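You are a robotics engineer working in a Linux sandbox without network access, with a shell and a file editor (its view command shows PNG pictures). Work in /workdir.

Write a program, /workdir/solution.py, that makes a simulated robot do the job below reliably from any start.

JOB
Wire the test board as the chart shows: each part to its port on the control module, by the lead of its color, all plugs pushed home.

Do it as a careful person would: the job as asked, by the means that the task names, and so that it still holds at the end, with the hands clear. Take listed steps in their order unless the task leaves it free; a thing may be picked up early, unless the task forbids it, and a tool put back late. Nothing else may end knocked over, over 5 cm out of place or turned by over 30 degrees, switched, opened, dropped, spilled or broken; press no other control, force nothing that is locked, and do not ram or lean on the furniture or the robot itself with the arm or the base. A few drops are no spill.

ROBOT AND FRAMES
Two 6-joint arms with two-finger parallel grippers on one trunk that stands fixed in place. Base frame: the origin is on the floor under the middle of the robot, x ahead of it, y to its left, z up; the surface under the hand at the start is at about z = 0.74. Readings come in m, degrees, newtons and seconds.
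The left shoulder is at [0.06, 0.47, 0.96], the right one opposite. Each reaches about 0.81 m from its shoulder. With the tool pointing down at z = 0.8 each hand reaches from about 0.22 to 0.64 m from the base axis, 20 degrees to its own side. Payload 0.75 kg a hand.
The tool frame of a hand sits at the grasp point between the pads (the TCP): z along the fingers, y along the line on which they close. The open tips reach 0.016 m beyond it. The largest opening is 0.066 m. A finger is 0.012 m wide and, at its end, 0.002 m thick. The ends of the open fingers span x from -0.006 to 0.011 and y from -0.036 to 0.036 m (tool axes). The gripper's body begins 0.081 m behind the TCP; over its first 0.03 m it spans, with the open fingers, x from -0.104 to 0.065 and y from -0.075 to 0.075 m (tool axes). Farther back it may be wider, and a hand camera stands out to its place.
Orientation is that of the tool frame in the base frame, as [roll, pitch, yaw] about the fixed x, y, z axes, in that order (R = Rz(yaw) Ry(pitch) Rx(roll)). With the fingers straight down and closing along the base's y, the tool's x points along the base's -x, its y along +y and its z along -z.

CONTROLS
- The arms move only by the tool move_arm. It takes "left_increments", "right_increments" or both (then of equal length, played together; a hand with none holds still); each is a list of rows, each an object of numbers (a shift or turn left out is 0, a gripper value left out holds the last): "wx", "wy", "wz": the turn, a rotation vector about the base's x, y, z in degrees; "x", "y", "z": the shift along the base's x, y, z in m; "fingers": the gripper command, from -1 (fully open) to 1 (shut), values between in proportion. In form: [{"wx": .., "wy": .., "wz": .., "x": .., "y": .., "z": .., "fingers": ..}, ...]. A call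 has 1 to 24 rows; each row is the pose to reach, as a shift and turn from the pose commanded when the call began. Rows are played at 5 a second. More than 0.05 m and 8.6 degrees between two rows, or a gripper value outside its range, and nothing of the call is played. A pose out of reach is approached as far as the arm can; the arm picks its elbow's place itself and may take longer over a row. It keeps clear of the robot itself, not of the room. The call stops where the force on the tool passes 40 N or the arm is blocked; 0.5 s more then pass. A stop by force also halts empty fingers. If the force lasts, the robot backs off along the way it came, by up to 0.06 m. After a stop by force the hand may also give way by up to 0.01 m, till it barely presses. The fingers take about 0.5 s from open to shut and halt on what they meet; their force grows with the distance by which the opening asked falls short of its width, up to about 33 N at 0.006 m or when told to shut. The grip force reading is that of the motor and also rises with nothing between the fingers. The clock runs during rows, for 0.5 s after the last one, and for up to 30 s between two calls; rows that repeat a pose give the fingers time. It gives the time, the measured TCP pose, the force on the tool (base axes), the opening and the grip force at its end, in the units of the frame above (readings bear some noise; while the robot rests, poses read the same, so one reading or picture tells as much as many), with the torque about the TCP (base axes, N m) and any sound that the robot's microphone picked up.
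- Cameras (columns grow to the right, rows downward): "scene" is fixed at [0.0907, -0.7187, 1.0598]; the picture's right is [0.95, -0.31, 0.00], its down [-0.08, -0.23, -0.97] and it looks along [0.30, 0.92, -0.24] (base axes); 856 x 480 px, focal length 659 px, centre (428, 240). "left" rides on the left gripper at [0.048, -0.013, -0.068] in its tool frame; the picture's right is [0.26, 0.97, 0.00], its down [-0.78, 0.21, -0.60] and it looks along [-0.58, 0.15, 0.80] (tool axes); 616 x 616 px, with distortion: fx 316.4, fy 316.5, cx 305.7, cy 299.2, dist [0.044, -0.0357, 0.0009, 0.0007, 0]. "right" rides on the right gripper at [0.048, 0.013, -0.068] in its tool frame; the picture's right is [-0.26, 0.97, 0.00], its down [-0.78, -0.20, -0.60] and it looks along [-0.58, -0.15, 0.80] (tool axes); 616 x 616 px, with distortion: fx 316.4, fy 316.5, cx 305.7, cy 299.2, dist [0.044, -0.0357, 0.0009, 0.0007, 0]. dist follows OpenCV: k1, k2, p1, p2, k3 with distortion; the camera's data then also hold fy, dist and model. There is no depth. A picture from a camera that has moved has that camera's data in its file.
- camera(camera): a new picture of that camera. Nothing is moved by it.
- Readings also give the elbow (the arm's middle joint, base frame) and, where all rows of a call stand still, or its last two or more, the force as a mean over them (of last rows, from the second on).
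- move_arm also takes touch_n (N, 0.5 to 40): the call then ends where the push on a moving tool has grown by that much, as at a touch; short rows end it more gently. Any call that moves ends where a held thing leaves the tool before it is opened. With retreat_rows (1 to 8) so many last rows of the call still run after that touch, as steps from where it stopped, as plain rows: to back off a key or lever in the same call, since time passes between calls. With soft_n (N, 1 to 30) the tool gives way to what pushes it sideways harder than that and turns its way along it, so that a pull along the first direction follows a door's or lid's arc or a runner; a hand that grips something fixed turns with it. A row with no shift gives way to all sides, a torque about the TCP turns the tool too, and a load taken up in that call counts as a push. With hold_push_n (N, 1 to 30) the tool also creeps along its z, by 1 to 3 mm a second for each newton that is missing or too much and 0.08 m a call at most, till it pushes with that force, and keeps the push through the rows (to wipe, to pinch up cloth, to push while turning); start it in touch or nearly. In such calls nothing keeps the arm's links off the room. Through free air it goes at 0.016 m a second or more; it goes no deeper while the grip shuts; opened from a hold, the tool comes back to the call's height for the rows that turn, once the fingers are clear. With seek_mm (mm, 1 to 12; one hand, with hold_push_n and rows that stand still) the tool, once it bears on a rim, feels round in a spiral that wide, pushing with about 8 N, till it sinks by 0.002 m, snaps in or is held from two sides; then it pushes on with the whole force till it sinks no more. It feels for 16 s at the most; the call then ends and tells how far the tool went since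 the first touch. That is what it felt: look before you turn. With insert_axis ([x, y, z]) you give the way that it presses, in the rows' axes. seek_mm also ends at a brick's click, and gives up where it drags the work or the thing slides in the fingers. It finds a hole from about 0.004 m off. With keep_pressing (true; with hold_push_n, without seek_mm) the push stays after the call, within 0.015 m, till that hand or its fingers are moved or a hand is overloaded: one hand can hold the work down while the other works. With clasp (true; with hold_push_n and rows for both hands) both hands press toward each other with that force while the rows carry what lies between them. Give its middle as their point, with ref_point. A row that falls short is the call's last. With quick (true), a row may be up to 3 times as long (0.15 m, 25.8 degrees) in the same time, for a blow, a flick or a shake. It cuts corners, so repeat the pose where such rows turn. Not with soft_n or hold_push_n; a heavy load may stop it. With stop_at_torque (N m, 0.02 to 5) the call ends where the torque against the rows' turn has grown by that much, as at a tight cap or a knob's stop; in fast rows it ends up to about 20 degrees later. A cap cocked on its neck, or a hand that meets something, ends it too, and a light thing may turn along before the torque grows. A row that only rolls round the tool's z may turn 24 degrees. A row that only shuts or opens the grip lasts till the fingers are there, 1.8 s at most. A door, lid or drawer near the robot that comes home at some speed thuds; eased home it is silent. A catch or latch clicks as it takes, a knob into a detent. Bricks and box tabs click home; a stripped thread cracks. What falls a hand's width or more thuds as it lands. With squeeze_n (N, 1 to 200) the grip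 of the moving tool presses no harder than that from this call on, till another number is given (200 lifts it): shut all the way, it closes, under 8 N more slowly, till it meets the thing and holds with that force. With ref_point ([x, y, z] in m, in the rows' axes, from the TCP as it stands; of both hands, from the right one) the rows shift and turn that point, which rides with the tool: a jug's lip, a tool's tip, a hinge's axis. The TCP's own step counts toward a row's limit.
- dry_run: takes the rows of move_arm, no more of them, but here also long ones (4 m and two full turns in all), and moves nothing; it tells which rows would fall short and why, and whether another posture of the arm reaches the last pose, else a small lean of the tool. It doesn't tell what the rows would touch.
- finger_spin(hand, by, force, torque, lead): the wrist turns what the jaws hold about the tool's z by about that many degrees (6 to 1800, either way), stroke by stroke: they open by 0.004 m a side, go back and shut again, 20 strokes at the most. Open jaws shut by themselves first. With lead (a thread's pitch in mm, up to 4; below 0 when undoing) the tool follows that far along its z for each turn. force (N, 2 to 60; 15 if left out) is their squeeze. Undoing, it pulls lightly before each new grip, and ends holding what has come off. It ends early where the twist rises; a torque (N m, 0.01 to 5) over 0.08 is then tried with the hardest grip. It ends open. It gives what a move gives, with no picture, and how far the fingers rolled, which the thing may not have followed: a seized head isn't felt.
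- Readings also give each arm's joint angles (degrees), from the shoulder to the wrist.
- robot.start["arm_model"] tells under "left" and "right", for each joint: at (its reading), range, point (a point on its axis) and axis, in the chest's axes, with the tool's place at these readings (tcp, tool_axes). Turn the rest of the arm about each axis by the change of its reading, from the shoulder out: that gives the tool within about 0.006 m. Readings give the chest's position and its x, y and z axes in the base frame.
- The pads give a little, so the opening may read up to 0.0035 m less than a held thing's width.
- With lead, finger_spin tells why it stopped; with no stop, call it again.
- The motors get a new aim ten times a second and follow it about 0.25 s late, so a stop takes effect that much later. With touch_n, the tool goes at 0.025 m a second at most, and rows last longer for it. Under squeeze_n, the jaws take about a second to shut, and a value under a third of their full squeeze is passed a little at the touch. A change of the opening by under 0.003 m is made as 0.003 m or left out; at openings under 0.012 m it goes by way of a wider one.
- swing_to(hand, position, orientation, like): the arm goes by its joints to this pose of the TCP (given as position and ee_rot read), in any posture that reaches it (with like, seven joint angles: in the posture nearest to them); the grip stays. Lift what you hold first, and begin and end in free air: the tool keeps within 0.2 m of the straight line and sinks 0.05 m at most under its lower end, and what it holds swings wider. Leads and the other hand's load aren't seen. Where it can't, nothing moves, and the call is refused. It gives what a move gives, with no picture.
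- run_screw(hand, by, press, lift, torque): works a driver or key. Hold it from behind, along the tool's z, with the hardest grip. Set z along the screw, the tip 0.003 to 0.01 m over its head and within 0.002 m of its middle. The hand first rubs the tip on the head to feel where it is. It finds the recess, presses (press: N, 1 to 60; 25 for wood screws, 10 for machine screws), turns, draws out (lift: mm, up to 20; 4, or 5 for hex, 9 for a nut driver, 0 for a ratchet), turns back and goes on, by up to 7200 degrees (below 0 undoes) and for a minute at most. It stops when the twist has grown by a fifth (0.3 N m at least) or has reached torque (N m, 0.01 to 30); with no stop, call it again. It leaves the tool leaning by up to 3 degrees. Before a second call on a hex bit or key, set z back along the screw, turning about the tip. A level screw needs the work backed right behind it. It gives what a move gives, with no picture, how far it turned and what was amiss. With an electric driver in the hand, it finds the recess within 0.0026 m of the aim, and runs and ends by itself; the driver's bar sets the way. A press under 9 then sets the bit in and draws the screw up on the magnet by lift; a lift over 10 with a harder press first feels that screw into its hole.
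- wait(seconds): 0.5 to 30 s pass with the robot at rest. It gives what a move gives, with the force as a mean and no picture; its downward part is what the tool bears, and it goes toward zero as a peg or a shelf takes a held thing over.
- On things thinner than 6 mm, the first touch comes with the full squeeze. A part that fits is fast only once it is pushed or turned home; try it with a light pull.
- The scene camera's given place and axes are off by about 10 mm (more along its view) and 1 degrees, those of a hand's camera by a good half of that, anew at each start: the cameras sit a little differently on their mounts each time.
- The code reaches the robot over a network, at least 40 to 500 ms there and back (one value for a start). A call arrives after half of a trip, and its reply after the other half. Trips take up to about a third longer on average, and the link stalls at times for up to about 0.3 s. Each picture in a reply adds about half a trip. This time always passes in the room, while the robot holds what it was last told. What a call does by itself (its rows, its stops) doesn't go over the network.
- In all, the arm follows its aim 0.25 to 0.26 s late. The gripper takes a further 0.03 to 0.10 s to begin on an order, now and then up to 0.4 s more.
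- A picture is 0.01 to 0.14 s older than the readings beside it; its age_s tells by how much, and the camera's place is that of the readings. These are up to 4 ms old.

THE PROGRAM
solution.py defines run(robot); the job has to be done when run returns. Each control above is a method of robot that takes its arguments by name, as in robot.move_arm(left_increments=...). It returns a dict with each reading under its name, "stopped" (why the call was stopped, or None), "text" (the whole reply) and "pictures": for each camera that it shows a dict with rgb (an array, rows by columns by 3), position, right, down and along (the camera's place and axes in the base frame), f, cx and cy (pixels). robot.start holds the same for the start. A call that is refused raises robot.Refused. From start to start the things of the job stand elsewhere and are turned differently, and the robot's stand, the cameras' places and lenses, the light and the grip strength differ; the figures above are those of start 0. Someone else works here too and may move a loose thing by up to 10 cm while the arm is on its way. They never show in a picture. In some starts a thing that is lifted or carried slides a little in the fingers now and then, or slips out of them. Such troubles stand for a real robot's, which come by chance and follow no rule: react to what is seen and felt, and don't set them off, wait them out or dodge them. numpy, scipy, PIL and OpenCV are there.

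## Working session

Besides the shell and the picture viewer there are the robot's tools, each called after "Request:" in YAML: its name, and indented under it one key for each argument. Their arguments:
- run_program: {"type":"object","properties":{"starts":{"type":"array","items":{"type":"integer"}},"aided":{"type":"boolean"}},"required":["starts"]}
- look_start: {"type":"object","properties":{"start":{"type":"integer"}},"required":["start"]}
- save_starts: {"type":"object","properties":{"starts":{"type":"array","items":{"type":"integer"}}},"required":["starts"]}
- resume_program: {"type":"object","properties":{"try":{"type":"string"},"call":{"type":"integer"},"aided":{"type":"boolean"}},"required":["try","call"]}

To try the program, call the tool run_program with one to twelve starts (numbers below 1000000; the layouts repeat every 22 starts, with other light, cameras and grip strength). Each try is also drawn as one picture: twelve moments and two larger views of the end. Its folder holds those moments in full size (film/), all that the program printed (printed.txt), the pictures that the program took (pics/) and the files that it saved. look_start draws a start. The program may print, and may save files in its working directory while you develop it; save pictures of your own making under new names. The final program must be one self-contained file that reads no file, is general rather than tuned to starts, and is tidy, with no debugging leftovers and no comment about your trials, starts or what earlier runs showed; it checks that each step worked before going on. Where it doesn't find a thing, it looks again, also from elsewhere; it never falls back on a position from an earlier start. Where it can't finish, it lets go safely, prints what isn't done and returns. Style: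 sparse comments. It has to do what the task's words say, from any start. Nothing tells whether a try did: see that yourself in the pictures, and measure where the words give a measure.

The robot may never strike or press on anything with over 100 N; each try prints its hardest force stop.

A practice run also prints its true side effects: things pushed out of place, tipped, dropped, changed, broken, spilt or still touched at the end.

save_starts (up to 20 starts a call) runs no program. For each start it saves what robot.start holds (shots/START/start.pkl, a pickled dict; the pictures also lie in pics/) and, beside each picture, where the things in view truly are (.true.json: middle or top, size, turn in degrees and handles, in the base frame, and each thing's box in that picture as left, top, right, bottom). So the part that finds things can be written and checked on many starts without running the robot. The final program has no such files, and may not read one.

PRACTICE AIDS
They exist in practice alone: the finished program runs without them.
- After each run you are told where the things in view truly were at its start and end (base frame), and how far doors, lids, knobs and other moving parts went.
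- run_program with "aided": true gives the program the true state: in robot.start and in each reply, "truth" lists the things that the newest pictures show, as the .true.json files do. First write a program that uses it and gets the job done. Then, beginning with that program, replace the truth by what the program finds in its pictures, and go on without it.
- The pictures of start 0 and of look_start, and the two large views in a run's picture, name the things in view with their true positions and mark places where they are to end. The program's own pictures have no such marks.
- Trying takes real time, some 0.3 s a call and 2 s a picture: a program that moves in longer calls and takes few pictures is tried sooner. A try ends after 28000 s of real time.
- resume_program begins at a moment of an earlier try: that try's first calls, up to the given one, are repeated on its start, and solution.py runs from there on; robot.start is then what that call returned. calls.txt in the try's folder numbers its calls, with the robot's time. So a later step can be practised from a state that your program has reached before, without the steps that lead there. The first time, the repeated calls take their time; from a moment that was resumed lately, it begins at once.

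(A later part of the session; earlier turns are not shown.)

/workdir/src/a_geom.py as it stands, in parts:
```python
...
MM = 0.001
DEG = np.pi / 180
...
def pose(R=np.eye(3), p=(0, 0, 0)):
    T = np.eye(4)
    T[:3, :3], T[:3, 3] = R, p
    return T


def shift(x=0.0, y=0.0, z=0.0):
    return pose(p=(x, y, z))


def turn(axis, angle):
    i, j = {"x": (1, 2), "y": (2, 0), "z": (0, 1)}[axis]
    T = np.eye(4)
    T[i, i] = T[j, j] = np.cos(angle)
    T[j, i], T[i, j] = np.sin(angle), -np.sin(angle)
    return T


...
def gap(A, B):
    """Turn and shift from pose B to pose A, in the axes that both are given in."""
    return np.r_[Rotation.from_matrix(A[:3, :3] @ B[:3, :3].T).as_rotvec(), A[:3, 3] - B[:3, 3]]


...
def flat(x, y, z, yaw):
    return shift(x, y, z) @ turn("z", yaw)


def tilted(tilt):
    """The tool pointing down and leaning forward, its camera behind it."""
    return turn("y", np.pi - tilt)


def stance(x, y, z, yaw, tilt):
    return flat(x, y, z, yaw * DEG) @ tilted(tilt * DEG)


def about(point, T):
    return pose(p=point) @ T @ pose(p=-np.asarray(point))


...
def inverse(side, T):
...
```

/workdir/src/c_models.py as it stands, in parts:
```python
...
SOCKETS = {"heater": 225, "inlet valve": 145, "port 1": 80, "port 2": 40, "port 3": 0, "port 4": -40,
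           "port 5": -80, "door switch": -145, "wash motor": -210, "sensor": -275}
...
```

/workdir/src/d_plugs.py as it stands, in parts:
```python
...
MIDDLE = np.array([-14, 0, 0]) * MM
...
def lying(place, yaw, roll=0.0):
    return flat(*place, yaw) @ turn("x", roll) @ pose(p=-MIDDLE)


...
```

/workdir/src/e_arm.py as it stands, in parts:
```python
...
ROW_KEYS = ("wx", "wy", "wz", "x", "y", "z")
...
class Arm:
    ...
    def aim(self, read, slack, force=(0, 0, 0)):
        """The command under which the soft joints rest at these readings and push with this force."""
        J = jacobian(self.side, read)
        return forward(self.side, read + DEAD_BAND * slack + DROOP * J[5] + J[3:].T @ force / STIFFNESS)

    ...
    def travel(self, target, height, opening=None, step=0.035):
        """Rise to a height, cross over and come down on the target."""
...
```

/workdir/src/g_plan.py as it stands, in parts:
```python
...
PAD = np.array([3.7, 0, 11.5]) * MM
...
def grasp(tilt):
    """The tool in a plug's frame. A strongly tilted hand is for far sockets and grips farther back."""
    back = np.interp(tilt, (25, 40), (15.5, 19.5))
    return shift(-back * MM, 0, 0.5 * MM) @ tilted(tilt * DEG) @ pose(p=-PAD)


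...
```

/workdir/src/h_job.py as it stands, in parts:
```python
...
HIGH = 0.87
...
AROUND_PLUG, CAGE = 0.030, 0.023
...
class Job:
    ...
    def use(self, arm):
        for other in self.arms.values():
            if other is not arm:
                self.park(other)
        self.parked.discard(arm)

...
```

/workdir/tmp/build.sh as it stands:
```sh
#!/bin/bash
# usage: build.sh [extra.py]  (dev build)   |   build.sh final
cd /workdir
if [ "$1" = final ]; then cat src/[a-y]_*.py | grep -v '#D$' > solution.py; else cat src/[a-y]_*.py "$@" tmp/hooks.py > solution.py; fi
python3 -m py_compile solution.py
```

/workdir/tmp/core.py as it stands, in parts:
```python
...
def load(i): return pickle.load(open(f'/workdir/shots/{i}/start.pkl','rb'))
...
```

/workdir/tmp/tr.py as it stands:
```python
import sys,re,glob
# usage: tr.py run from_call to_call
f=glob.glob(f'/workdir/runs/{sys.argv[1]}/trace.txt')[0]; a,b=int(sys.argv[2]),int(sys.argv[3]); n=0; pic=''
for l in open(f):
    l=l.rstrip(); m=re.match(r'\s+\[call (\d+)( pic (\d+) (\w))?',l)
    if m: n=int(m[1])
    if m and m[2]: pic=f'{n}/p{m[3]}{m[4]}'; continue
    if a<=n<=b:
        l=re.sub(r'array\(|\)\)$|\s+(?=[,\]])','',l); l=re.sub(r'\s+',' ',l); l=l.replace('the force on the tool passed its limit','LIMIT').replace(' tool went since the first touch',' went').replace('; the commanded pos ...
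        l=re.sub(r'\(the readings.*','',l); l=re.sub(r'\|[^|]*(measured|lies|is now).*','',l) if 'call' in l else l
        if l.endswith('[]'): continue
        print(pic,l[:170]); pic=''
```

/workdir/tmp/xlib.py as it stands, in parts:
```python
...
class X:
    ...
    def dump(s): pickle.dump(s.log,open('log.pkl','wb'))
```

```bash
cd /workdir; grep -v 'call\|board' runs/013_start8/trace.txt | sed 's/  */ /g; s/array(//; s/\[(.*)\],//' | tr -d '\n' | sed 's/ in hand/\nH/g' | cut -c1-420
```

```text
H (0.74,  [ 0.1, -7.2, -0.2, 0.1, -0.1, 1.5]))
H (0.7,  [ 0.1, -0.6, -0. , 0.2, 0.1, 0.1]))
H (0.71,  [ 0.1, -0. , -0. , 0.1, 0. , -0.1]))T inlet valve 0 0 pre [-4.1 -0.7 0.7] first [ 2.5 -0.7 -0.4] [-4.8 0.7 0.5] circle 1.2 [ 3.8 -0.1 -0.6] [-6.5 1.9 -2.8] deeper [ 4.7 -0.3 -0.6] [-11.6 5. 0.3] relaxed [ 4.6 -0.1 -0.6] [ 0.8 -1. -1. ]
H (0.75,  [ 0.1, -5.6, -0.3, 0.1, -0. , 1.6]))T inlet valve 0 0 pre [-3.6 -0.1 0.2] first [ 1.6 -1. -0.7] [-13.6 4.2 2.1] circle 1.2 [ 1.4 -1.2 -2. ] [-10.9 3.7 0.2] circle 2.2 [ 1.4 0.1 -2.3] [-12.1 4.1 -0.2] circle 3.2 [ 5.5 -0.7 0.3] [-3.2 0.3 -0.9] deeper [ 5.6 -0.9 0.2] [-12.3 3.7 0.8] relaxed [ 5.5 -0.7 0.2] [-5. 2.2 -2.3]
H (0.68,  [ 0.1, -1.9, -0. , -0.2, -0.1, 0.9]))T inlet valve 1.5 0 pre [-2.7 1.3 0.8] first [1.2 2.7 0.3] [-14.2 5.1 2.4] circle 1.2 [ 1.2 1.1 -1. ] [-11.4 3.9 0.2] circle 2.2 [ 3. -0.5 0.7] [-8.7 2.8 -1.6] deeper [ 3.3 -0.6 0.6] [-13.5 3.9 -0.2] relaxed [ 3.2 -0.4 0.5] [ 6.2 -3.5 -1.3]
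H (0.7,  [-0. , 1.4, 0.2, -0.1, 0.1, -1.3]))T inlet valve -1.5 0 pre [-2.4 -1.4 0.4] first [ 2.4 -1.3 0.2] [-5.2 0.7 -0.4] circle 1.2 [ 3.8 -0.5 0.6] [-3.3 0.2 -1.4] deeper [ 4. -0.7 0.5] [-12.5 3.8 1.3] relaxed [ 3.9 -0.4 0.4] [ 3.7 -1.9 -0.4]
H (0.64,  [ 0.2, -1.8, -0.3, 0. , -0.2, 2.1]))T inlet valve 0 1.5 pre [-3.9 -0.1 1. ] first [ 2.7 -0.3 2.8] [-11.9 4. 1.2] circle 1.2 [ 4.2 -0.8 2.4] [-2.3 -2.2 0.1] deeper [ 4.3 -1. 2.3] [-12.9 3.9 1.7] relaxed [ 4.2 -0.8 2.3] [-1.6 0.8 -0.8]
H (0.7,  [ 0. , 0.7, 0.1, -0.2, 0. , -0.6]))T inlet valve 0 -1.5 pre [-2.9 0.4 -1.5] first [ 0.9 0.7 -1.7] [-7.6 2.5 3.7] circle 1.2 [ 0.9 0. -1.4] [-14. 5.6 -1.2] circle 2.2 [ 0.9 -0. -1.2] [-13.1 4. 0.3] circle 3.2 [ 2.8 -0.4 -0.2] [-5.8 0.7 -0.3] relaxed [ 2.7 -0.2 -0.3] [ 6. -2.3 -1.4]
H (0.7,  [-0.1, -0.2, 0.3, -0. , 0.2, -0.7]))T inlet valve 0 0 pre [-3.6 0.8 0. ] first [ 1.8 -1.2 -0.9] [-11.1 3.3 -2.3] circle 1.2 [ 3.6 -0.6 -0.9] [-9.2 2.8 -3.6] deeper [ 3.9 -0.8 -1. ] [-13.2 4.6 0. ] relaxed [ 3.8 -0.4 -1. ] [ 2.4 -2. -1. ]
H (0.67,  [ 0.1, -3.1, -0.2, -0. , -0.2, 1.8]))T inlet valve 2.5 0 pre [-3.7 3.2 0.4] first [ 0.9 2.3 -0.3] [-9.5 1.7 3.3] circle 1.2 [1. 0.8 0.3] [-12. 3.3 2.1] circle 2.2 [ 3.8 -0.6 -0.1] [-12.3 4. -0.2] deeper [ 4.4 -1. 0.2] [-15.8 6.3 3. ] relaxed [ 4.2 -0.7 0.2] [-5.3 2.6 -2. ]
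H (0.75,  [-0.1, -0.9, 0.6, 0.3, 0.4, -1.1]))T inlet valve 0 -2.5 pre [-5.1 -0.8 -1.9] first [ 1.2 0.1 -4.3] [-8.4 1.1 3.2] circle 1.2 [ 2.3 0.8 -2.1] [-12.1 4.5 -1.6] circle 2.2 [ 3.8 0.3 -2.2] [-5.7 1.4 -1.8] deeper [ 3.9 0.2 -2.1] [-13.2 5.1 -1.1] relaxed [ 3.8 0.5 -2.2] [-5.1 1.6 -2.5]
H (0.68,  [-0. , -3.6, -0. , -0.1, -0.1, 1.6]))T inlet valve 0 2.5 pre [-2.9 0.4 3.2] first [ 2.8 -0.7 2. ] [-13.9 6.2 0.9] circle 1.2 [ 4.4 -0.6 2.4] [-10. 3.3 2.8] deeper [ 5.1 -0.5 2. ] [-16.5 6.4 2.4] relaxed [ 4.9 -0.2 2. ] [-0.3 -0.4 -1.7]
H (0.79,  [-0.1, 4.2, -0. , 0.1, 0.1, -1.9]))
H (0.78,  [-0.1, 0.2, 0.1, 0. , 0.1, -0.1]))T port 1 0 0 pre [-3.7 2.3 -0.1] first [ 2.1 -1.3 0.4] [-7.8 2.4 1.6] circle 1.2 [ 2.5 -0.2 0.5] [-12.7 6.2 -0.2] circle 2.2 [2.6 0.1 0.3] [-14.4 7.6 1.7] circle 3.2 [2.6 0.2 0.2] [-13.7 6.8 -0.1] relaxed [2.4 0.5 0.1] [ 4.1 -3.4 -0.4]
H (0.74,  [-0.1, 2.6, 0.1, 0.1, 0.1, -1.2]))T port 1 0 0 pre [-5.3 1.5 -2. ] first [ 1. -2.3 1.9] [-15. 6.8 1.8] circle 1.2 [ 0.9 -3.1 1.1] [-11.9 5.1 0. ] circle 2.2 [ 1.4 -2.7 -0.1] [-12.6 5.3 -2. ] circle 3.2 [ 2.1 0.7 -0.5] [-13. 5.9 -2.9] relaxed [ 1.9 1. -0.6] [ 2. -1.4 -3.2]
H (0.74,  [-0.1, 1.2, -0. , -0.1, -0. , -0.3]))T port 1 1.5 0 pre [-3.1 1. 0.6] first [ 1.7 1.4 -1.2] [-10.1 3.6 0.3] circle 1.2 [ 2.1 1. -1.2] [-12.4 5.9 -0.4] circle 2.2 [ 2.6 0.7 -0.7] [-12.6 6.3 -0.3] circle 3.2 [ 2. 1.1 -0.7] [-12.4 5.2 -0.3] relaxed [ 1.8 1.5 -1.1] [ 7.7 -5.1 1.7]
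H (0.68,  [ 0.1, 0.3, -0.2, -0.4, -0.2, 0.7]))T port 1 -1.5 0 pre [-2.5 -1. 0.4] first [ 1.7 -2.3 -0.7] [-5.4 0.5 2.9] circle 1.2 [ 1.6 -2.4 -1. ] [-12.1 4.9 1.3] circle 2.2 [ 2.7 0.1 -1.3] [-9. 3.1 0.4] circle 3.2 [ 2.7 0. -1.6] [-9.8 3. -0.5] relaxed [ 2.5 0.3 -1.7] [ 3.5 -2.4 1.4]
H (0.7,  [ 0.1, -2.8, -0.1, -0.5, -0.2, 1.5]))T port 1 0 1.5 pre [-3.5 -0.6 1.6] first [ 1. -0.6 2.4] [-12.8 4.9 1.3] circle 1.2 [ 2.7 -0.1 2.3] [-2.7 -0.9 4.2] circle 2.2 [ 2.7 -0.2 2.4] [-12.5 6. 1. ] circle 3.2 [ 2.7 -0.3 2.2] [-13.2 6.4 1.9] relaxed [2.5 0.1 2.1] [ 7.3 -5.5 -1.4]
H (0.78,  [-0.1, 4.7, 0.3, -0.1, 0.2, -1.9]))T port 1 0 -1.5 pre [-3.5 2. -2. ] first [ 1. -2.7 1.1] [-15.4 6.6 3.2] circle 1.2 [ 1.7 -1.5 -1.1] [-6.9 1.5 1.6] circle 2.2 [ 2.2 -0.1 -0.8] [-16.4 7.2 1.6] circle 3.2 [ 2. -0. -0.4] [-10.6 4.1 -1.5] relaxed [ 2.2 0.4 -0.6] [-4. 2.3 -3.4]
H (0.57,  [ 0.2, -4.9, -0.4, -0. , -0.2, 2.6]))T port 1 0 0 pre [-3.6 -0.6 1.5] first [ 0.9 -0.5 -0.1] [-9.4 1.7 2.5] circle 1.2 [ 0.8 -0.9 -2.5] [-12.1 3.9 -1.4] circle 2.2 [ 1. 0.7 -1.8] [-15.2 7. 0.3] circle 3.2 [ 0.9 0.5 -2.3] [-16.4 7.7 1.3] relaxed [ 0.8 0.7 -1.9] [-7.5 3.9 -0.2]
H (0.78,  [-0.1, 5.2, 0.2, -0.4, 0.1, -2.5]))T port 1 2.5 0 pre [-3.2 3.2 -1.4] first [0.4 1.5 1.5] [-12.8 5.2 0.3] circle 1.2 [1. 0.3 1.2] [-11.8 5.4 0.3] circle 2.2 [ 1.2 -0.1 0.9] [-12. 5.6 -0.1] circle 3.2 [1.9 0.5 1.3] [-11.8 3.7 -0.9] relaxed [1.6 0.8 1.2] [ 2.7 -1.4 -3. ]
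H (0.71,  [-0.1, 3.3, 0.1, 0. , 0.1, -1.1]))T port 1 0 -2.5 pre [-3.8 1.3 -4.1] first [ 3. -0. -0.6] [-13.1 6.4 2. ] deeper [ 3.1 -0.2 -0.5] [-14.9 6.8 0.3] relaxed [ 3. 0.2 -0.5] [ 1.3 -1.2 -3.3]
H (0.73,  [ 0.1, -1. , -0.3, -0.2, -0.2, 0.9]))T port 1 0 2.5 pre [-2.1 0. 3.8] first [ 1.2 -0.5 2.5] [-15.1 7.3 2.7] circle 1.2 [ 3.2 -0.4 2. ] [-10.8 4.3 2.4] deeper [ 3.4 -0.5 1.9] [-18.1 8.2 5.5] relaxed [ 3.2 -0.2 1.8] [-3.7 1.9 3.2]
H (0.82,  [-0.1, 4.7, 0.1, -0.5, 0.1, -1.5]))
H (0.78,  [-0.1, 0.4, 0.1, 0. , 0.1, -0.2]))T port 2 0 0 pre [-2.3 1.4 -0.3] first [ 3. -0.9 -0.6] [-12.2 7.6 0.6] deeper [ 4.7 -0.7 -0.7] [-15. 8.1 0.5] relaxed [ 4.6 -0.4 -0.8] [-3.1 3.5 -0.1]
H (0.71,  [-0. , -0.6, -0.1, 0.2, -0. , 0.1]))T port 2 0 0 pre [-4. 0.6 -0.6] first [ 3. -0.4 -0.3] [-10.5 4.8 0.2] deeper [ 5.5 -0.5 -0.5] [-16.4 11. 2.5] relaxed [ 5.4 -0.2 -0.4] [-8.3 7.1 -1.1]
H (0.74,  [-0.1, -0.3, -0.1, 0.1, 0. , 0. ]))T port 2 1.5 0 pre [-3.5 1.9 -0.9] first [1.7 1.3 1.1] [-7.9 1.9 -0.4] circle 1.2 [ 4.3 -0.1 1. ] [-9.9 4.8 -1.6] deeper [ 4.3 -0.3 0.9] [-13.3 7.3 0.5] relaxed [4.2 0.1 0.8] [ 0.3 -0.1 -2.4]
H (0.72,  [ 0.2, 0.9, -0.4, -0. , -0.2, 0.2]))T port 2 -1.5 0 pre [-3. -1.9 0. ] first [ 3. -0.6 -0.4] [-2.3 -1.7 0.9] circle 1.2 [ 3.7 -0.1 -0.3] [-7.1 1.7 -3.7] deeper [ 3.9 -0.2 -0.3] [-13.5 5.8 -0.6] relaxed [ 3.8 0.1 -0.4] [ 7.2 -5.1 0.8]
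H (0.73,  [-0. , -0.5, 0.3, -0.1, 0.2, -0.3]))T port 2 0 1.5 pre [-4.1 -1.3 1.7] first [2.9 0.2 0.8] [-6.6 0.9 0. ] circle 1.2 [ 4.2 -0.3 0.7] [-12.1 6.5 0.4] deeper [ 5.1 -0.6 0.8] [-15. 8.2 1.4] relaxed [ 4.8 -0.2 0.7] [-3.5 2.5 -4.2]
H (0.79,  [-0. , 2.6, 0.1, -0. , 0.1, -0.8]))T port 2 0 -1.5 pre [-2.4 0.5 -0.4] first [ 2.8 -0.3 -2. ] [-3.8 0. -0.4] circle 1.2 [ 3.9 0.5 -2. ] [-10.4 6. -1.1] deeper [ 4.3 0.1 -2.2] [-10.6 5.1 1.4] relaxed [ 4.3 0.5 -2.3] [-1.5 2.5 0.8]
H (0.74,  [-0.1, -3.4, 0. , 0.2, 0. , 0.8]))T port 2 0 0 pre [-2.8 -0.1 0.1] first [ 3.4 -0.2 0.7] [-5.3 -0.1 0.3] deeper [ 5.3 -0.4 0.6] [-14. 7.9 2.4] relaxed [ 5.2 -0.1 0.5] [-7.3 6. -0.8]
H (0.69,  [ 0. , 0.6, -0.3, -0. , -0.2, 0.3]))T port 2 2.5 0 pre [-5.7 4.1 0.7] first [ 2.2 0.5 -0.6] [-6.2 0.9 0.7] circle 1.2 [ 4.9 -0.5 -0.4] [-12.7 7. -0.9] deeper [ 4.8 -0.6 -0.6] [-3.8 -1.4 -6.5] relaxed [ 4.9 -0.3 -0.5] [-9.6 8.9 -2. ]
H (0.75,  [-0. , -0.6, 0.2, -0.2, 0.1, -0.1]))T port 2 0 -2.5 pre [-3.1 0.7 -1.7] first [ 2.7 -0.2 -2.1] [-8. 2.1 -0.2] circle 1.2 [ 2.9 -0.2 -1.9] [-11.7 6.4 -1. ] circle 2.2 [ 3.2 -0. -1.9] [-9.8 4.7 -3.2] deeper [ 4. -0.2 -1.9] [-14.5 6.6 -1. ] relaxed [ 4. 0.1 -1.9] [-5.5 4.7 -3.5]
H (0.69,  [-0.1, -3.8, -0.1, 0.1, -0. , 1. ]))T port 2 0 2.5 pre [-3.1 0.8 2.4] first [ 1.5 -0.9 3.2] [-12.1 5.7 1.4] circle 1.2 [ 3.8 -0.2 1.1] [-12.8 6.5 -0.7] deeper [ 5.6 -0.5 1.1] [-14.3 7.2 3.1] relaxed [ 5.5 -0.2 1.1] [-1.6 1.5 -1.9]
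H (0.77,  [-0.1, 3.3, 0.2, -0.1, 0.1, -1.1])) first [ 1.3 -2.5 1.1] [-9.7 3.8 1.7] circle 1.2 [ 5.2 -0.2 0.9] [-8.7 5.4 -2.9] push 5 [ 5.7 -0.6 0.6] [-17. 10.4 3.4] False push 8 [ 6.8 -0.8 0.8] [-20.7 8.9 1.9] False push 11 [ 7.1 -1. 0.8] [-21.6 9.4 1.8] False push 14 [10.5 -1.1 0.7] [-17.7 6.2 -0.3] True relaxed [10.5 0.2 0.3] [ 4.6 -4.5 0.8] check port 2 True (0.74, 75, [-0.1, 0.8, -0.9, -0.1, 0.3, 0. ]))
```

```bash
cd /workdir; grep 'board\|^T' runs/013_start8/trace.txt | sed 's/  */ /g' | paste - - | cut -c1-150 | head -40; python3 - <<'E'
exec(open('/workdir/tmp/core.py').read())
L=pickle.load(open('/workdir/runs/013_start8/log.pkl','rb'))
for i,(n,k,e) in enumerate(L):
    if n=='move_arm' and 85<i<125:
        t=[o for o in e.get('truth',[]) if 'blue plug' in o['name']]
        print(i,len(k['left_increments']),e['left_position'],e['left_ee_rot'],e['left_ft_torque'],[ (o.get('middle'),o.get('turn')) for o in t][:1])
print(t[0] if t else e.get('truth'))
E
```

```text
 board (120, 0.66, (20, 30)) plug [ 0.6 0.3 0.1 -37.3 0.6 -6.3]	 board (188, 0.8, (18, 22)) plug [ -0.3 -0.2 -0. -20.7 0.8 -0.1]
T inlet valve 0 0 pre [-4.1 -0.7 0.7]	 board (190, 0.83, (16, 16)) plug [ -0.2 -5.6 -0.3 -21.1 -1.2 1.7]
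T inlet valve 0 0 pre [-3.6 -0.1 0.2]	 board (178, 0.88, (15, 15)) plug [ 0.2 -2.6 -0.1 -21.6 1.7 1.9]
T inlet valve 1.5 0 pre [-2.7 1.3 0.8]	 board (163, 0.81, (22, 30)) plug [ -0.5 1.5 0.2 -21.3 -3.2 -0.9]
T inlet valve -1.5 0 pre [-2.4 -1.4 0.4]	 board (184, 0.88, (16, 16)) plug [ 0.4 -2. -0.6 -21.9 -1.9 4.7]
T inlet valve 0 1.5 pre [-3.9 -0.1 1. ]	 board (153, 0.76, (26, 30)) plug [ -0. 0.3 -0.1 -21.6 -1.2 -1.2]
T inlet valve 0 -1.5 pre [-2.9 0.4 -1.5]	 board (156, 0.74, (20, 30)) plug [ -0.6 -0.1 0.1 -21.9 -2.3 -0.3]
T inlet valve 0 0 pre [-3.6 0.8 0. ]	 board (157, 0.82, (18, 18)) plug [ 0.2 -3.3 -0.4 -21.2 1.2 2.3]
T inlet valve 2.5 0 pre [-3.7 3.2 0.4]	 board (143, 0.75, (27, 30)) plug [ -0.5 -1.5 0.5 -20.1 -0.3 -2. ]
T inlet valve 0 -2.5 pre [-5.1 -0.8 -1.9]	 board (150, 0.8, (17, 17)) plug [ -0.1 -4.1 -0.3 -21.4 -0. 5.9]
T inlet valve 0 2.5 pre [-2.9 0.4 3.2]	 board (190, 0.69, (30, 30)) plug [ -4.2 3.4 -4.3 -36. -0.8 -0.5]
 board (195, 0.77, (30, 30)) plug [ -4.6 0.3 -4.2 -21.3 -1.9 1.8]	T port 1 0 0 pre [-3.7 2.3 -0.1]
 board (210, 0.79, (30, 30)) plug [ -4.3 2.3 -4.1 -21. -1.2 0.9]	T port 1 0 0 pre [-5.3 1.5 -2. ]
 board (235, 0.85, (29, 30)) plug [ -4.4 1.3 -4.5 -22.1 0.6 0.4]	T port 1 1.5 0 pre [-3.1 1. 0.6]
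 board (245, 0.89, (30, 30)) plug [ -4.1 0.6 -4.2 -22.5 -2.2 2.5]	T port 1 -1.5 0 pre [-2.5 -1. 0.4]
 board (253, 0.9, (16, 16)) plug [ -4.2 -3.3 -3.7 -21.7 -0.5 4.6]	T port 1 0 1.5 pre [-3.5 -0.6 1.6]
 board (200, 0.79, (29, 30)) plug [ -4.2 4.2 -3.8 -21.2 -1.6 -2.3]	T port 1 0 -1.5 pre [-3.5 2. -2. ]
 board (243, 0.89, (16, 16)) plug [ -4.1 -4.3 -4.4 -21.8 -0.1 4. ]	T port 1 0 0 pre [-3.6 -0.6 1.5]
 board (214, 0.82, (28, 30)) plug [ -3.9 4.8 -4.3 -21.7 2.3 -1.7]	T port 1 2.5 0 pre [-3.2 3.2 -1.4]
 board (242, 0.89, (25, 30)) plug [ -4. 3.5 -4.3 -20.8 -1.6 -1.7]	T port 1 0 -2.5 pre [-3.8 1.3 -4.1]
 board (272, 0.91, (17, 17)) plug [ -4.7 -1. -4.4 -22.6 -0.9 4.1]	T port 1 0 2.5 pre [-2.1 0. 3.8]
 board (214, 0.84, (27, 30)) plug [ -1.1 4.5 -0.6 -38.1 -0.1 1.8]	 board (223, 0.82, (20, 30)) plug [ -0.7 0.7 -0.5 -23.9 -0.8 -3.7]
T port 2 0 0 pre [-2.3 1.4 -0.3]	 board (243, 0.86, (16, 16)) plug [ -1. -0.4 -0.7 -22.3 -1.1 2.9]
T port 2 0 0 pre [-4. 0.6 -0.6]	 board (244, 0.86, (18, 18)) plug [ -1.2 -0.4 -0.6 -21.1 0.3 1.7]
T port 2 1.5 0 pre [-3.5 1.9 -0.9]	 board (240, 0.84, (17, 17)) plug [ -0.6 0.8 -0.9 -21.2 -3.1 2.4]
T port 2 -1.5 0 pre [-3. -1.9 0. ]	 board (251, 0.89, (15, 15)) plug [ -1.1 -0.6 -0.2 -22. -1. 3.7]
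T port 2 0 1.5 pre [-4.1 -1.3 1.7]	 board (237, 0.82, (20, 30)) plug [ -1.1 2.6 -0.4 -22.6 -0.6 -0.5]
T port 2 0 -1.5 pre [-2.4 0.5 -0.4]	 board (247, 0.87, (16, 16)) plug [ -1. -3.7 -0.4 -23.1 -1.6 2.6]
T port 2 0 0 pre [-2.8 -0.1 0.1]	 board (248, 0.89, (15, 15)) plug [ -0.7 0.7 -1. -21.1 0.9 2.5]
T port 2 2.5 0 pre [-5.7 4.1 0.7]	 board (231, 0.83, (20, 30)) plug [ -0.9 -0.7 0. -22.6 -1.3 -1. ]
T port 2 0 -2.5 pre [-3.1 0.7 -1.7]	 board (252, 0.9, (12, 12)) plug [ -1. -3.8 -0.6 -22.8 -2.5 5.6]
T port 2 0 2.5 pre [-3.1 0.8 2.4]	 board (240, 0.84, (20, 30)) plug [ -1.2 3.2 -0.5 -21.2 -0.8 0.2]
86 16 [0.5308, 0.2193, 0.7894] [178.2, -0.2, 175.1] [-0.03, -0.15, -0.01] [(None, None)]
87 3 [0.531, 0.2192, 0.7897] [178.1, -0.7, 175.1] [-0.06, -0.09, -0.05] [(None, None)]
88 2 [0.5309, 0.2195, 0.7896] [178.1, -0.7, 175.1] [-0.1, -0.12, 0.02] [(None, None)]
89 4 [0.5195, 0.2221, 0.7868] [178.2, -0.8, 175.5] [0.15, 0.15, -0.04] [(None, None)]
90 5 [0.5083, 0.2171, 0.7946] [178.6, -0.9, 175.1] [0.1, 0.14, -0.02] [(None, None)]
91 4 [0.5163, 0.2192, 0.796] [178.2, -0.4, 175.0] [-0.11, -0.18, 0.05] [(None, None)]
93 4 [0.5253, 0.2197, 0.7942] [178.2, -4.7, 175.7] [-0.05, -0.23, -0.04] [(None, None)]
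94 8 [0.5309, 0.2188, 0.7929] [178.6, -4.6, 175.1] [-0.06, -0.07, 0.01] [(None, None)]
95 16 [0.5324, 0.2188, 0.793] [178.3, -3.9, 175.2] [-0.01, -0.18, -0.01] [(None, None)]
96 3 [0.5332, 0.2188, 0.7928] [178.3, -4.2, 175.5] [-0.02, -0.17, -0.02] [(None, None)]
97 2 [0.533, 0.2191, 0.7928] [178.3, -4.3, 175.5] [-0.11, -0.13, 0.08] [(None, None)]
98 5 [0.5204, 0.2205, 0.7905] [178.2, -4.5, 175.5] [0.1, 0.16, 0.0] [(None, None)]
99 5 [0.5019, 0.2192, 0.7914] [178.7, -4.7, 175.5] [0.13, 0.18, -0.06] [(None, None)]
100 8 [0.5024, 0.1557, 0.7913] [-177.6, -3.5, 170.9] [-0.07, -0.21, 0.0] [(None, None)]
102 3 [0.5107, 0.1583, 0.7893] [-178.6, -0.4, 171.5] [0.09, 0.17, -0.01] [(None, None)]
103 3 [0.5162, 0.1543, 0.7929] [-177.7, -0.2, 171.0] [-0.1, -0.22, -0.01] [(None, None)]
105 3 [0.5237, 0.159, 0.7908] [-178.4, 0.1, 171.4] [0.0, 0.05, 0.02] [(None, None)]
106 8 [0.5296, 0.1556, 0.7914] [-178.2, 0.0, 171.2] [0.03, 0.12, -0.02] [(None, None)]
107 16 [0.5299, 0.1567, 0.7913] [-178.1, 0.2, 171.1] [-0.06, -0.12, -0.05] [(None, None)]
108 16 [0.5301, 0.1568, 0.7913] [-178.3, -0.1, 171.5] [-0.07, -0.12, 0.03] [(None, None)]
109 16 [0.53, 0.157, 0.7912] [-178.2, 0.0, 171.5] [-0.05, -0.09, -0.03] [(None, None)]
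110 2 [0.5298, 0.1572, 0.7911] [-178.2, 0.0, 171.6] [0.1, 0.01, 0.02] [(None, None)]
111 4 [0.5197, 0.1581, 0.789] [-178.3, -0.3, 171.6] [0.13, 0.2, 0.01] [(None, None)]
112 4 [0.5094, 0.157, 0.7911] [-178.1, 0.0, 171.0] [0.17, 0.14, -0.02] [(None, None)]
113 3 [0.5163, 0.1549, 0.7928] [-178.0, 0.5, 171.1] [-0.15, -0.18, 0.02] [(None, None)]
115 3 [0.5216, 0.1583, 0.7895] [-178.8, 2.1, 171.1] [0.07, 0.15, 0.02] [(None, None)]
116 8 [0.5279, 0.1546, 0.7932] [-178.7, 2.6, 171.0] [-0.09, 0.01, 0.06] [(None, None)]
117 16 [0.5277, 0.1538, 0.7922] [-178.3, 2.9, 171.0] [-0.09, -0.06, 0.01] [(None, None)]
118 16 [0.5282, 0.1543, 0.791] [-178.9, 3.0, 170.5] [-0.14, -0.04, -0.03] [(None, None)]
119 16 [0.5288, 0.1575, 0.7907] [-178.6, 2.8, 171.2] [-0.12, 0.0, -0.01] [(None, None)]
120 2 [0.5286, 0.1577, 0.7905] [-178.7, 2.9, 171.3] [0.08, 0.19, 0.05] [(None, None)]
121 4 [0.5195, 0.1574, 0.7918] [-178.5, 2.6, 171.2] [0.13, 0.17, -0.07] [(None, None)]
122 4 [0.5096, 0.1582, 0.7914] [-178.6, 2.9, 171.2] [0.07, 0.17, 0.02] [(None, None)]
123 3 [0.5146, 0.157, 0.7919] [-178.2, 3.0, 170.8] [-0.08, -0.18, -0.01] [(None, None)]
{'name': 'blue plug', 'centre': [0.518, 0.151, 0.782], 'size': [0.018, 0.016, 0.038], 'yaw': -95.0, 'tilt': 90, 'foot_top_z': [0.773, 0.79]}
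```

```bash
cd /workdir; cat > tmp/reach.py <<'E'
exec(open('/workdir/tmp/core.py').read())
seen={}
for st in range(22):
    J=json.load(open(sorted(_g.glob(f'/workdir/shots/{st}/pics/*scene*.true.json'))[0]))
    print(st,[ (o['name'],o.get('centre')) for o in (J if isinstance(J,list) else J['things']) if 'chart' in o['name'] or 'impeller' in o['name']])
for run,st in (('010_start8',8),('010_start0',0)):
    L=pickle.load(open(f'/workdir/runs/{run}/log.pkl','rb')); x=[e['ctx']['state'] for n,k,e in L if 'ctx' in e][-1]
    print(run,x[12:]*[1e3,1e3,1e3,57.3],x[:12]/DEG)
def g(tilt,back): return shift(-back*MM,0,0.5*MM)@tilted(tilt*DEG)@pose(p=-PAD)
for bx,by in ((.555,.07),(.555,.12),(.555,.17),(.505,.02),(.505,.07)):
  B=flat(bx,by,.778,0)
  for side,name in (('left','port 3'),('left','port 4'),('right','port 4'),('left','port 5'),('right','port 5'),('right','door switch')):
    S=B@shift(y=SOCKETS[name]*MM); sg=1 if side=='left' else -1
    print(bx,by,side,name,[[round(inverse(side,S@turn('z',-sg*yaw*DEG)@g(t,b))[1]/DEG) for yaw in (0,3)] for t,b in ((20,15),(30,17),(35,18),(40,19.5),(40,23),(45,20),(50,20))],'elbow@40',round(inverse(side,S@g(40,19.5))[2]/DEG))
E
python3 tmp/reach.py
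```

```text
0 []
1 []
2 [('scaled impeller', [0.495, 0.45, 0.752])]
3 []
4 [('scaled impeller', [0.495, 0.45, 0.752])]
5 [('scaled impeller', [0.495, 0.55, 0.752])]
6 []
7 []
8 [('scaled impeller', [0.545, 0.45, 0.752])]
9 []
10 [('wiring chart', [0.731, -0.008, 0.873])]
11 []
12 []
13 []
14 []
15 []
16 []
17 []
18 [('scaled impeller', [0.545, 0.45, 0.752])]
19 [('scaled impeller', [0.545, 0.45, 0.752])]
20 []
21 []
010_start8 [549.42  60.54 772.75  -0.89] [-0.44  0.67 -0.42 -1.69 -2.54 -3.43 -0.46  0.05  0.77 -0.3   0.54 -5.34]
010_start0 [493.51 124.62 774.14   0.6 ] [ 0.73  1.03 -0.7  -0.62  2.71 -4.25 -0.19  0.18  0.44  2.56 -2.1   2.85]
0.555 0.07 left port 3 [[70, 69], [65, 64], [63, 62], [63, 61], [62, 61], [62, 61], [63, 62]] elbow@40 59
0.555 0.07 left port 4 [[82, 80], [73, 71], [70, 69], [69, 68], [69, 67], [68, 67], [68, 67]] elbow@40 46
0.555 0.07 right port 4 [[88, 88], [89, 89], [90, 90], [91, 84], [87, 82], [84, 80], [82, 79]] elbow@40 1
0.555 0.07 left port 5 [[88, 88], [89, 86], [82, 79], [79, 76], [78, 75], [77, 75], [76, 74]] elbow@40 26
0.555 0.07 right port 5 [[88, 88], [78, 76], [75, 73], [73, 71], [73, 71], [72, 71], [72, 70]] elbow@40 38
0.555 0.07 right door switch [[69, 68], [64, 63], [63, 62], [62, 61], [61, 60], [62, 61], [62, 61]] elbow@40 61
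0.555 0.12 left port 3 [[61, 61], [58, 57], [57, 56], [56, 56], [56, 55], [56, 56], [57, 56]] elbow@40 72
0.555 0.12 left port 4 [[68, 67], [63, 62], [62, 61], [61, 60], [61, 60], [61, 60], [61, 60]] elbow@40 62
0.555 0.12 right port 4 [[88, 88], [89, 89], [90, 90], [91, 91], [91, 91], [92, 92], [94, 94]] elbow@40 1
0.555 0.12 left port 5 [[78, 76], [70, 69], [68, 67], [67, 66], [67, 65], [67, 65], [67, 66]] elbow@40 50
0.555 0.12 right port 5 [[88, 88], [89, 89], [90, 90], [91, 91], [91, 91], [92, 85], [87, 83]] elbow@40 1
0.555 0.12 right door switch [[88, 83], [74, 72], [71, 70], [70, 68], [69, 68], [69, 68], [69, 68]] elbow@40 44
0.555 0.17 left port 3 [[55, 55], [52, 52], [52, 51], [51, 51], [51, 50], [52, 51], [52, 52]] elbow@40 83
0.555 0.17 left port 4 [[60, 60], [57, 56], [56, 55], [55, 54], [55, 54], [55, 55], [56, 55]] elbow@40 74
0.555 0.17 right port 4 [[88, 88], [89, 89], [90, 90], [91, 91], [91, 91], [92, 92], [93, 93]] elbow@40 1
0.555 0.17 left port 5 [[66, 65], [62, 61], [61, 60], [60, 59], [60, 59], [60, 59], [60, 59]] elbow@40 65
0.555 0.17 right port 5 [[88, 88], [89, 89], [90, 90], [91, 91], [91, 91], [92, 92], [93, 94]] elbow@40 1
0.555 0.17 right door switch [[88, 88], [89, 89], [90, 89], [85, 81], [84, 80], [82, 79], [81, 78]] elbow@40 13
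0.505 0.02 left port 3 [[71, 70], [66, 65], [65, 64], [65, 63], [64, 63], [64, 63], [65, 64]] elbow@40 55
0.505 0.02 left port 4 [[88, 86], [76, 74], [74, 72], [72, 71], [72, 70], [72, 70], [72, 70]] elbow@40 39
0.505 0.02 right port 4 [[71, 70], [66, 65], [65, 64], [65, 63], [64, 63], [64, 63], [65, 64]] elbow@40 55
0.505 0.02 left port 5 [[88, 88], [89, 89], [90, 90], [90, 83], [87, 82], [84, 81], [83, 80]] elbow@40 4
0.505 0.02 right port 5 [[63, 62], [60, 59], [59, 58], [59, 58], [58, 57], [59, 58], [59, 58]] elbow@40 67
0.505 0.02 right door switch [[54, 53], [52, 51], [51, 50], [51, 50], [51, 50], [51, 51], [52, 51]] elbow@40 83
0.505 0.07 left port 3 [[61, 61], [58, 57], [58, 57], [57, 56], [57, 56], [58, 56], [58, 57]] elbow@40 70
0.505 0.07 left port 4 [[68, 67], [64, 63], [63, 62], [63, 62], [63, 61], [63, 62], [63, 62]] elbow@40 59
0.505 0.07 right port 4 [[88, 88], [80, 77], [77, 75], [75, 73], [74, 72], [74, 72], [74, 72]] elbow@40 34
0.505 0.07 left port 5 [[81, 79], [73, 71], [71, 70], [70, 68], [70, 68], [70, 68], [70, 68]] elbow@40 44
0.505 0.07 right port 5 [[73, 72], [68, 67], [67, 66], [66, 65], [66, 64], [66, 65], [66, 65]] elbow@40 52
0.505 0.07 right door switch [[60, 60], [58, 57], [57, 56], [57, 56], [56, 55], [57, 56], [58, 57]] elbow@40 72
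```

```bash
cd /workdir; cat > tmp/x_body.py <<'E'
def run(robot):
    job=Job(robot); res=[]
    for side in ('right','left'):
        arm=job.arms[side]; job.use(arm); sg=1 if side=='left' else -1
        arm.travel(stance(.36,.2*sg,.87,0,0),HIGH,AROUND_PLUG)
        xs=np.arange(.30,.149,-.01)
        for y in (-.02,.08,.17,.25,.33,.42):
            for head,tilt,roll in ((90,0,0),(90,-20,0),(90,25,0),(90,0,15),(90,0,30),(90,20,20),(60,0,0),(120,0,0),(0,0,0),(0,-25,0),(0,20,0),(-90,0,0)):
                P=[lying([x,y*sg,.748],head*sg*DEG)@about(MIDDLE,turn('x',np.sign(head)*sg*roll*DEG))@grasp(tilt) for x in xs]
                cmd=arm.aim(arm.read,arm.slack)
                rows=[gap(T,cmd) for T in P]
                r=robot.r.dry_run(**{side+'_increments':[dict(zip(ROW_KEYS,map(float,np.r_[w[:3]/DEG,w[3:]]))) for w in rows]})
                res.append((side,y,head,tilt,roll,r['text']))
        if side=='right': pass
    _pk.dump((xs,res),open('body.pkl','wb'))
E
tmp/build.sh tmp/x_body.py
```

```text
(no output)
```

Request:
run_program:
  starts: [0]
  aided: true

```text
start 0: the program ran to its end; ended at 63 s after 148 calls; force stops 0; side effects: none; picture: runs/014_start0/film.png
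truly, at the start (base frame, m): yellow lead middle [0.215, 0.031, 0.743]; yellow plug middle [0.212, 0.237, 0.748], turned 1.0 degrees; yellow plug middle [0.217, -0.175, 0.748], turned -179.0 degrees; red lead middle [0.318, 0.19, 0.743]; red plug middle [0.332, 0.396, 0.748], turned -3.0 degrees; red plug middle [0.308, -0.015, 0.748], turned 176.0 degrees; white lead middle [0.384, 0.036, 0.743]; white plug middle [0.42, 0.238, 0.748], turned -19.0 degrees; white plug middle [0.388, -0.168, 0.748], turned -176.0 degrees; blue lead middle [0.349, 0.033, 0.743]; blue plug middle [0.373, 0.237, 0.748], turned 0.0 degrees; blue plug middle [0.33, -0.172, 0.748], turned 179.0 degrees; green lead middle [0.407, 0.114, 0.743]; green plug middle [0.386, 0.319, 0.748], turned 6.0 degrees; green plug middle [0.428, -0.091, 0.748], turned -174.0 degrees; thumb nut middle [0.51, 0.591, 0.864], turned -90.0 degrees
truly, at the end (base frame, m): yellow lead middle [0.215, 0.031, 0.743]; yellow plug middle [0.212, 0.237, 0.748], turned 1.0 degrees; yellow plug middle [0.217, -0.175, 0.748], turned -179.0 degrees; red lead middle [0.318, 0.19, 0.743]; red plug middle [0.332, 0.396, 0.748], turned -3.0 degrees; red plug middle [0.308, -0.015, 0.748], turned 176.0 degrees; white lead middle [0.384, 0.036, 0.743]; white plug middle [0.42, 0.238, 0.748], turned -19.0 degrees; white plug middle [0.388, -0.168, 0.748], turned -176.0 degrees; blue lead middle [0.349, 0.033, 0.743]; blue plug middle [0.373, 0.237, 0.748], turned 0.0 degrees; blue plug middle [0.33, -0.172, 0.748], turned 179.0 degrees; green lead middle [0.407, 0.114, 0.743]; green plug middle [0.386, 0.319, 0.748], turned 6.0 degrees; green plug middle [0.428, -0.091, 0.748], turned -174.0 degrees; scaled impeller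 middle [0.495, 0.5, 0.752], turned -70.0 degrees
```

```bash
cd /workdir; python3 - <<'E'
import pickle,re
xs,res=pickle.load(open('/workdir/runs/014_start0/body.pkl','rb'))
print(res[24][5]); print(res[30][5])
E
```

```text
right hand would fall short: row 7, 8, 9, 10, 11, 12, 13, 14, 15, 16 (row 7: the arm would meet the robot's body; short by 0.011 m and 0.0 degrees; no clear posture reaches the last pose from here)
right hand would fall short: row 7, 8, 9, 10, 11, 12, 13, 14, 15, 16 (row 7: the arm would meet the robot's body; short by 0.006 m and 0.0 degrees; no clear posture reaches the last pose from here)
```

```bash
cd /workdir; python3 - <<'E'
import pickle,re,collections
xs,res=pickle.load(open('/workdir/runs/014_start0/body.pkl','rb'))
T=collections.defaultdict(list)
for side,y,h,t,r,text in res:
    m=re.search(r'\(row (\d+): ([^;]*); short by ([\d.]+) m',text)
    T[side,h,t,r].append('%4d%s'%(1000*(xs[int(m[1])-1]+(float(m[3]) if 'body' in m[2] else 0)),'b' if 'body' in m[2] else '?') if m else '  -  ')
print('y',(-.02,.08,.17,.25,.33,.42))
for k,v in T.items(): print('%-28s'%(k,),*v)
print({re.sub(r'[\d.]+','#',re.search(r'\(row \d+: ([^;]*)',t[5])[1]) for t in res if '(row' in t[5]})
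E
```

```text
y (-0.02, 0.08, 0.17, 0.25, 0.33, 0.42)
('right', 90, 0, 0)           250b  250b  250b  250b  250b  250b
('right', 90, -20, 0)         251b  252b  252b  252b  251b  251b
('right', 90, 25, 0)          300?  251b  251b  251b  252b  252b
('right', 90, 0, 15)          201b  201b  201b  201b  201b  217b
('right', 90, 0, 30)          300?  190b  190b  190b  190b  190b
('right', 90, 20, 20)         300?  198b  198b  198b  198b  198b
('right', 60, 0, 0)           245b  245b  245b  245b  245b  245b
('right', 120, 0, 0)          300?  300?  239?  247b  247b  247b
('right', 0, 0, 0)            230b  230b  230b  230b  231b  230b
('right', 0, -25, 0)          178b  178b  178b  178b  178b  178b
('right', 0, 20, 0)           266b  266b  267b  267b  266b  266b
('right', -90, 0, 0)          250b  250b  250b  250b  250b  250b
('left', 90, 0, 0)            252b  252b  252b  252b  252b  252b
('left', 90, -20, 0)          253b  253b  253b  253b  253b  253b
('left', 90, 25, 0)           300?  253b  253b  253b  253b  253b
('left', 90, 0, 15)           202b  202b  202b  202b  202b  218b
('left', 90, 0, 30)           300?  191b  191b  191b  191b  191b
('left', 90, 20, 20)          300?  199b  199b  199b  199b  199b
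('left', 60, 0, 0)            248b  248b  248b  248b  248b  248b
('left', 120, 0, 0)           300?  300?  239?  249b  249b  249b
('left', 0, 0, 0)             233b  233b  233b  233b  233b  233b
('left', 0, -25, 0)           180b  180b  180b  180b  180b  179b
('left', 0, 20, 0)            268b  267b  268b  268b  267b  268b
('left', -90, 0, 0)           251b  251b  251b  251b  251b  251b
{"the arm would meet the robot's body", 'joint # at its end (# is at the shoulder)'}
```

```bash
cd /workdir; python3 tmp/tr.py 010_start8 500 900 | grep -v 'in hand\|refit\|(.left.,\|(.right.,' | cut -c1-130 | awk 'NR>8' | tail -125; python3 - <<'E'
import pickle
s=pickle.load(open('/workdir/shots/8/start.pkl','rb')); print([j['range'] for j in s['arm_model']['right']['joints']] if 'joints' in s['arm_model']['right'] else s['arm_model']['right'])
E
```

```text
  miss [-0.5 -0.6 -0.8] q2 52.0
  [call 518] the right went: [0.0139, -0.0014, 0.0032] | heard: snap | stopped in row 3 (right hand): it sank and bears again, or 
521/p164r  check sensor True (0.63, 65, [ 0., 0.1, -0.1, 0.3, -0.1, -0.1]
 SEATED white sensor 812 867
  take white (365 100 742 | r-0 p-0 h91) left 15 False
  miss [ 1.5 -1.8 0.7]
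  grip 0.0168
  suits [-17.6 0.1 0.5] -17.0
  spot (349 74 743 | r0 p0 h45) 0
  miss [ 1.6 -0.1 0.4]
539/p170l  miss [ 1.7 1.5 -1.]
  grip 0.0
 FAILED white port 4 the fingers did not close on the plug alone
  take white (358 80 742 | r-1 p1 h82) left 15 False
  miss [-0.6 1. 0.3]
  grip 0.0168
  suits [-14.7 -0. -0.] -17.1
  spot (349 59 743 | r0 p0 h20) 0
  miss [-0.1 0.3 0.7]
558/p175l  miss [-0.3 -0.3 -0.5]
  grip 0.002
 FAILED white port 4 the fingers did not close on the plug alone
  take white (351 71 742 | r0 p-0 h58) left 10 False
  miss [-0.2 2.1 -1.4]
  grip 0.0168
  suits [-14.1 0.2 -0.4] -17.1
  spot (349 59 743 | r0 p0 h29) 0
  miss [ 0.1 0.2 -0.1]
577/p180l  miss [0.6 0.3 0.4]
  grip 0.0172
  board (237, 0.87, (0, 0)) plug [ -0.6 -0.2 0.3 -33.5 -1.5 4.8]
  suits [-25.5 -0.2 2.9] 1.6
  suits [-25.5 -0.2 2.9] 1.6
  spot (483 26 743 | r0 p0 h-1) 0
  miss [-0.8 1.1 -0.]
588/p183l  miss [-0. 1.3 -0.6]
  grip 0.0168
  board (232, 0.84, (0, 0)) plug [ -1.9 0.4 -1.3 -35.2 1.2 3.5]
  suits [-15.1 0.2 1.1] 0.0
  board (234, 0.86, (12, 12)) plug [ -1.5 -0.1 -1.6 -27.4 -1. -1.1]
  board (234, 0.82, (0, 0)) plug [ -1.5 0.1 -1.6 -18.5 -0.3 0.7]
  miss [ 0.6 -0.2 -0.] q2 66.9
  [call 600] the left went: [0.0088, 0.0002, -0.001] | stopped in row 3 (left hand): LIMIT at 40 N 
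  board (212, 0.85, (0, 0)) plug [ 0.2 -3.2 -0.8 -2.5 -0.6 0.6]
  [call 603] heard: snap | stopped in row 5 (left hand): LIMIT at 40 N 
606/p189l  check port 4 True (0.88, 90, [-0.4, -1.2, -0.2, -1.2, 0., -0.]
 SEATED white port 4 997 871
  take yellow (288 -138 743 | r2 p-1 h-87) right 30 True
  miss [0.4 1.1 0.2]
  grip 0.0168
  suits [-17.4 0.2 0.2] 7.7
  board (156, 0.84, (12, 12)) plug [ 1.1 0.4 -0.1 -32.7 2.4 5.1]
  suits [-17.9 0.2 0.4] 7.5
  board (151, 0.78, (12, 12)) plug [ 0. 0.3 0.2 -25.4 0.8 -0.1]
  board (179, 0.82, (10, 10)) plug [ -0.2 -0.9 0.2 -19.4 0.6 0.9]
  miss [-0.7 -0.1 -0.3] q2 60.9
  [call 625] the right went: [0.0143, -0.0012, 0.0011] | heard: snap | stopped in row 3 (right hand): LIMIT at 40 N 
628/p197r  check door switch True (0.82, 83, [-0.5, -0.7, 0.2, 0.8, 0.2, -0.5]
 SEATED yellow door switch 1002 1043
  take yellow (279 188 743 | r2 p0 h114) left 15 False
  miss [1.5 0.3 0.5]
  grip 0.0168
  spot (349 59 743 | r0 p0 h94) -10.0
  miss [ 1.3 -2.6 0.6]
  take yellow (348 59 742 | r2 p1 h59) right 20 False
  miss [-0.8 -2. -2.2]
  miss [-0.8 1.1 0.]
  grip 0.0168
  suits [-14.5 0.1 1.7] -12.8
  spot (334 29 743 | r0 p0 h44) 0
  miss [0.8 0.9 1.7]
660/p206r  miss [0.7 0.5 2.]
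  grip 0.0168
  board (215, 0.87, (1, 1)) plug [ 2.3 -0.6 2.3 -33.4 3.6 4.7]
  suits [-17.2 -0.1 6.7] -0.9
  suits [-17.2 -0.1 6.7] -0.9
  spot (482 -63 743 | r0 p0 h2) 0
  miss [0. 0.1 0.8]
671/p209r  miss [2.3 0.7 2.6]
  miss [-2. -0.9 -2.]
  grip 0.0172
  board (198, 0.84, (0, 0)) plug [ 3. 6. 2.3 -35. 1.2 4.1]
  suits [-19.5 0.2 -1.9] -0.9
  board (161, 0.79, (6, 7)) plug [ 2.2 0.5 3. -26.9 -1.7 -3.5]
  board (163, 0.83, (0, 0)) plug [ 2.6 0.1 2.4 -18.6 0.2 3.5]
  miss [1.8 1. 2.5] q2 66.7
  miss [-2.9 -3.3 -5.7] q2 66.8
  miss [2.5 2.3 3.2] q2 66.9
  [call 687] the right went: [0.0099, 0.0008, -0.0006] | heard: snap | stopped in row 3 (right hand): LIMIT at 40 N 
690/p214r  check port 5 True (0.85, 86, [ 0.6, -0., -0.1, 1., 0.1, -0.3]
 SEATED yellow port 5 1078 1143
  take green (473 128 749 | r-9 p1 h18) left 25 True
 FAILED green port 2 the plug was not where it had been seen
  take green (473 128 749 | r-9 p2 h17) left 25 True
 FAILED green port 2 the plug was not where it had been seen
  take green (473 129 752 | r-10 p3 h17) left 30 True
 FAILED green port 2 the plug was not where it had been seen
  take green (473 129 753 | r-10 p2 h17) left 30 True
 FAILED green port 2 the plug was not where it had been seen
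  take green (472 129 753 | r-10 p2 h18) left 35 True
 FAILED green port 2 the plug was not where it had been seen
  take green (473 129 752 | r-9 p2 h17) left 35 True
 FAILED green port 2 the plug was not where it had been seen
  take green (473 129 753 | r-10 p-3 h18) left 20 True
  miss [ 1.4 -0.6 2.4]
  grip 0.0168
  suits [-18.1 0.1 6.2] 3.1
  spot (409 58 743 | r0 p0 h13) 0
  miss [-0.2 -0.5 1.2]
742/p231l  miss [ 0.6 -0.3 -0.6]
  grip 0.0168
  board (177, 0.98, (0, 0)) plug [ -0.7 -3.5 0.4 -34.4 -1.3 5.7]
  suits [-19.2 -0.2 0.5] 8.0
  board (162, 0.94, (16, 16)) plug [ -0.1 -0.1 -0.5 -28. -2. -0.]
  board (152, 0.93, (12, 12)) plug [ -0. 0.1 -0.3 -19.5 -0.8 -0.9]
  miss [ 0.2 -0.3 0.7] q2 57.3
  [call 754] the left went: [0.0101, 0.0007, -0.0009] | heard: snap | stopped in row 3 (left hand): it sank and bears again, or is
757/p236l  check port 2 True (0.95, 97, [ 0.1, -1.2, 0.5, -0.1, -0.1, -0.3]
 SEATED green port 2 1258 1147
{'at': [53.5, 23.57, 0.01, 65.47, -0.01, 91.84, 53.23], 'range': [[-175.0, 175.0], [-104.0, 70.0], [0.0, 0.0], [2.0, 178.0], [-175.0, 175.0], [-105.0, 126.0], [-175.0, 175.0]], 'point': [[0.06, -0.47, -0.048], [0.06, -0.47, 0.0], [0.06, -0.47, 0.0], [0.1638, -0.3297, 0.2512], [0.2828, -0.169, 0.2545], [0.3423, -0.0886, 0.2562], [0.3413, -0.0899, 0.1515]], 'axis': [[0.0, 0.0, 1.0], [-0.8038, 0.5949, 0.0], [0.0, 0.0, 0.0], [-0.8038, 0.5949, 0.0], [0.5948, 0.8037, 0.0168], [-0.8038, 0.5949, -0.0003], [-0.0089, -0.0125, -0.9999]], 'slides': [False, False, False, False, False, False, False], 'tcp': [0.3406, -0.0911, 0.0565], 'tool_axes': [[-1.0, -0.0039, 0.0082], [-0.004, 0.9999, -0.0125], [-0.0081, -0.0125, -0.9999]]}
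```

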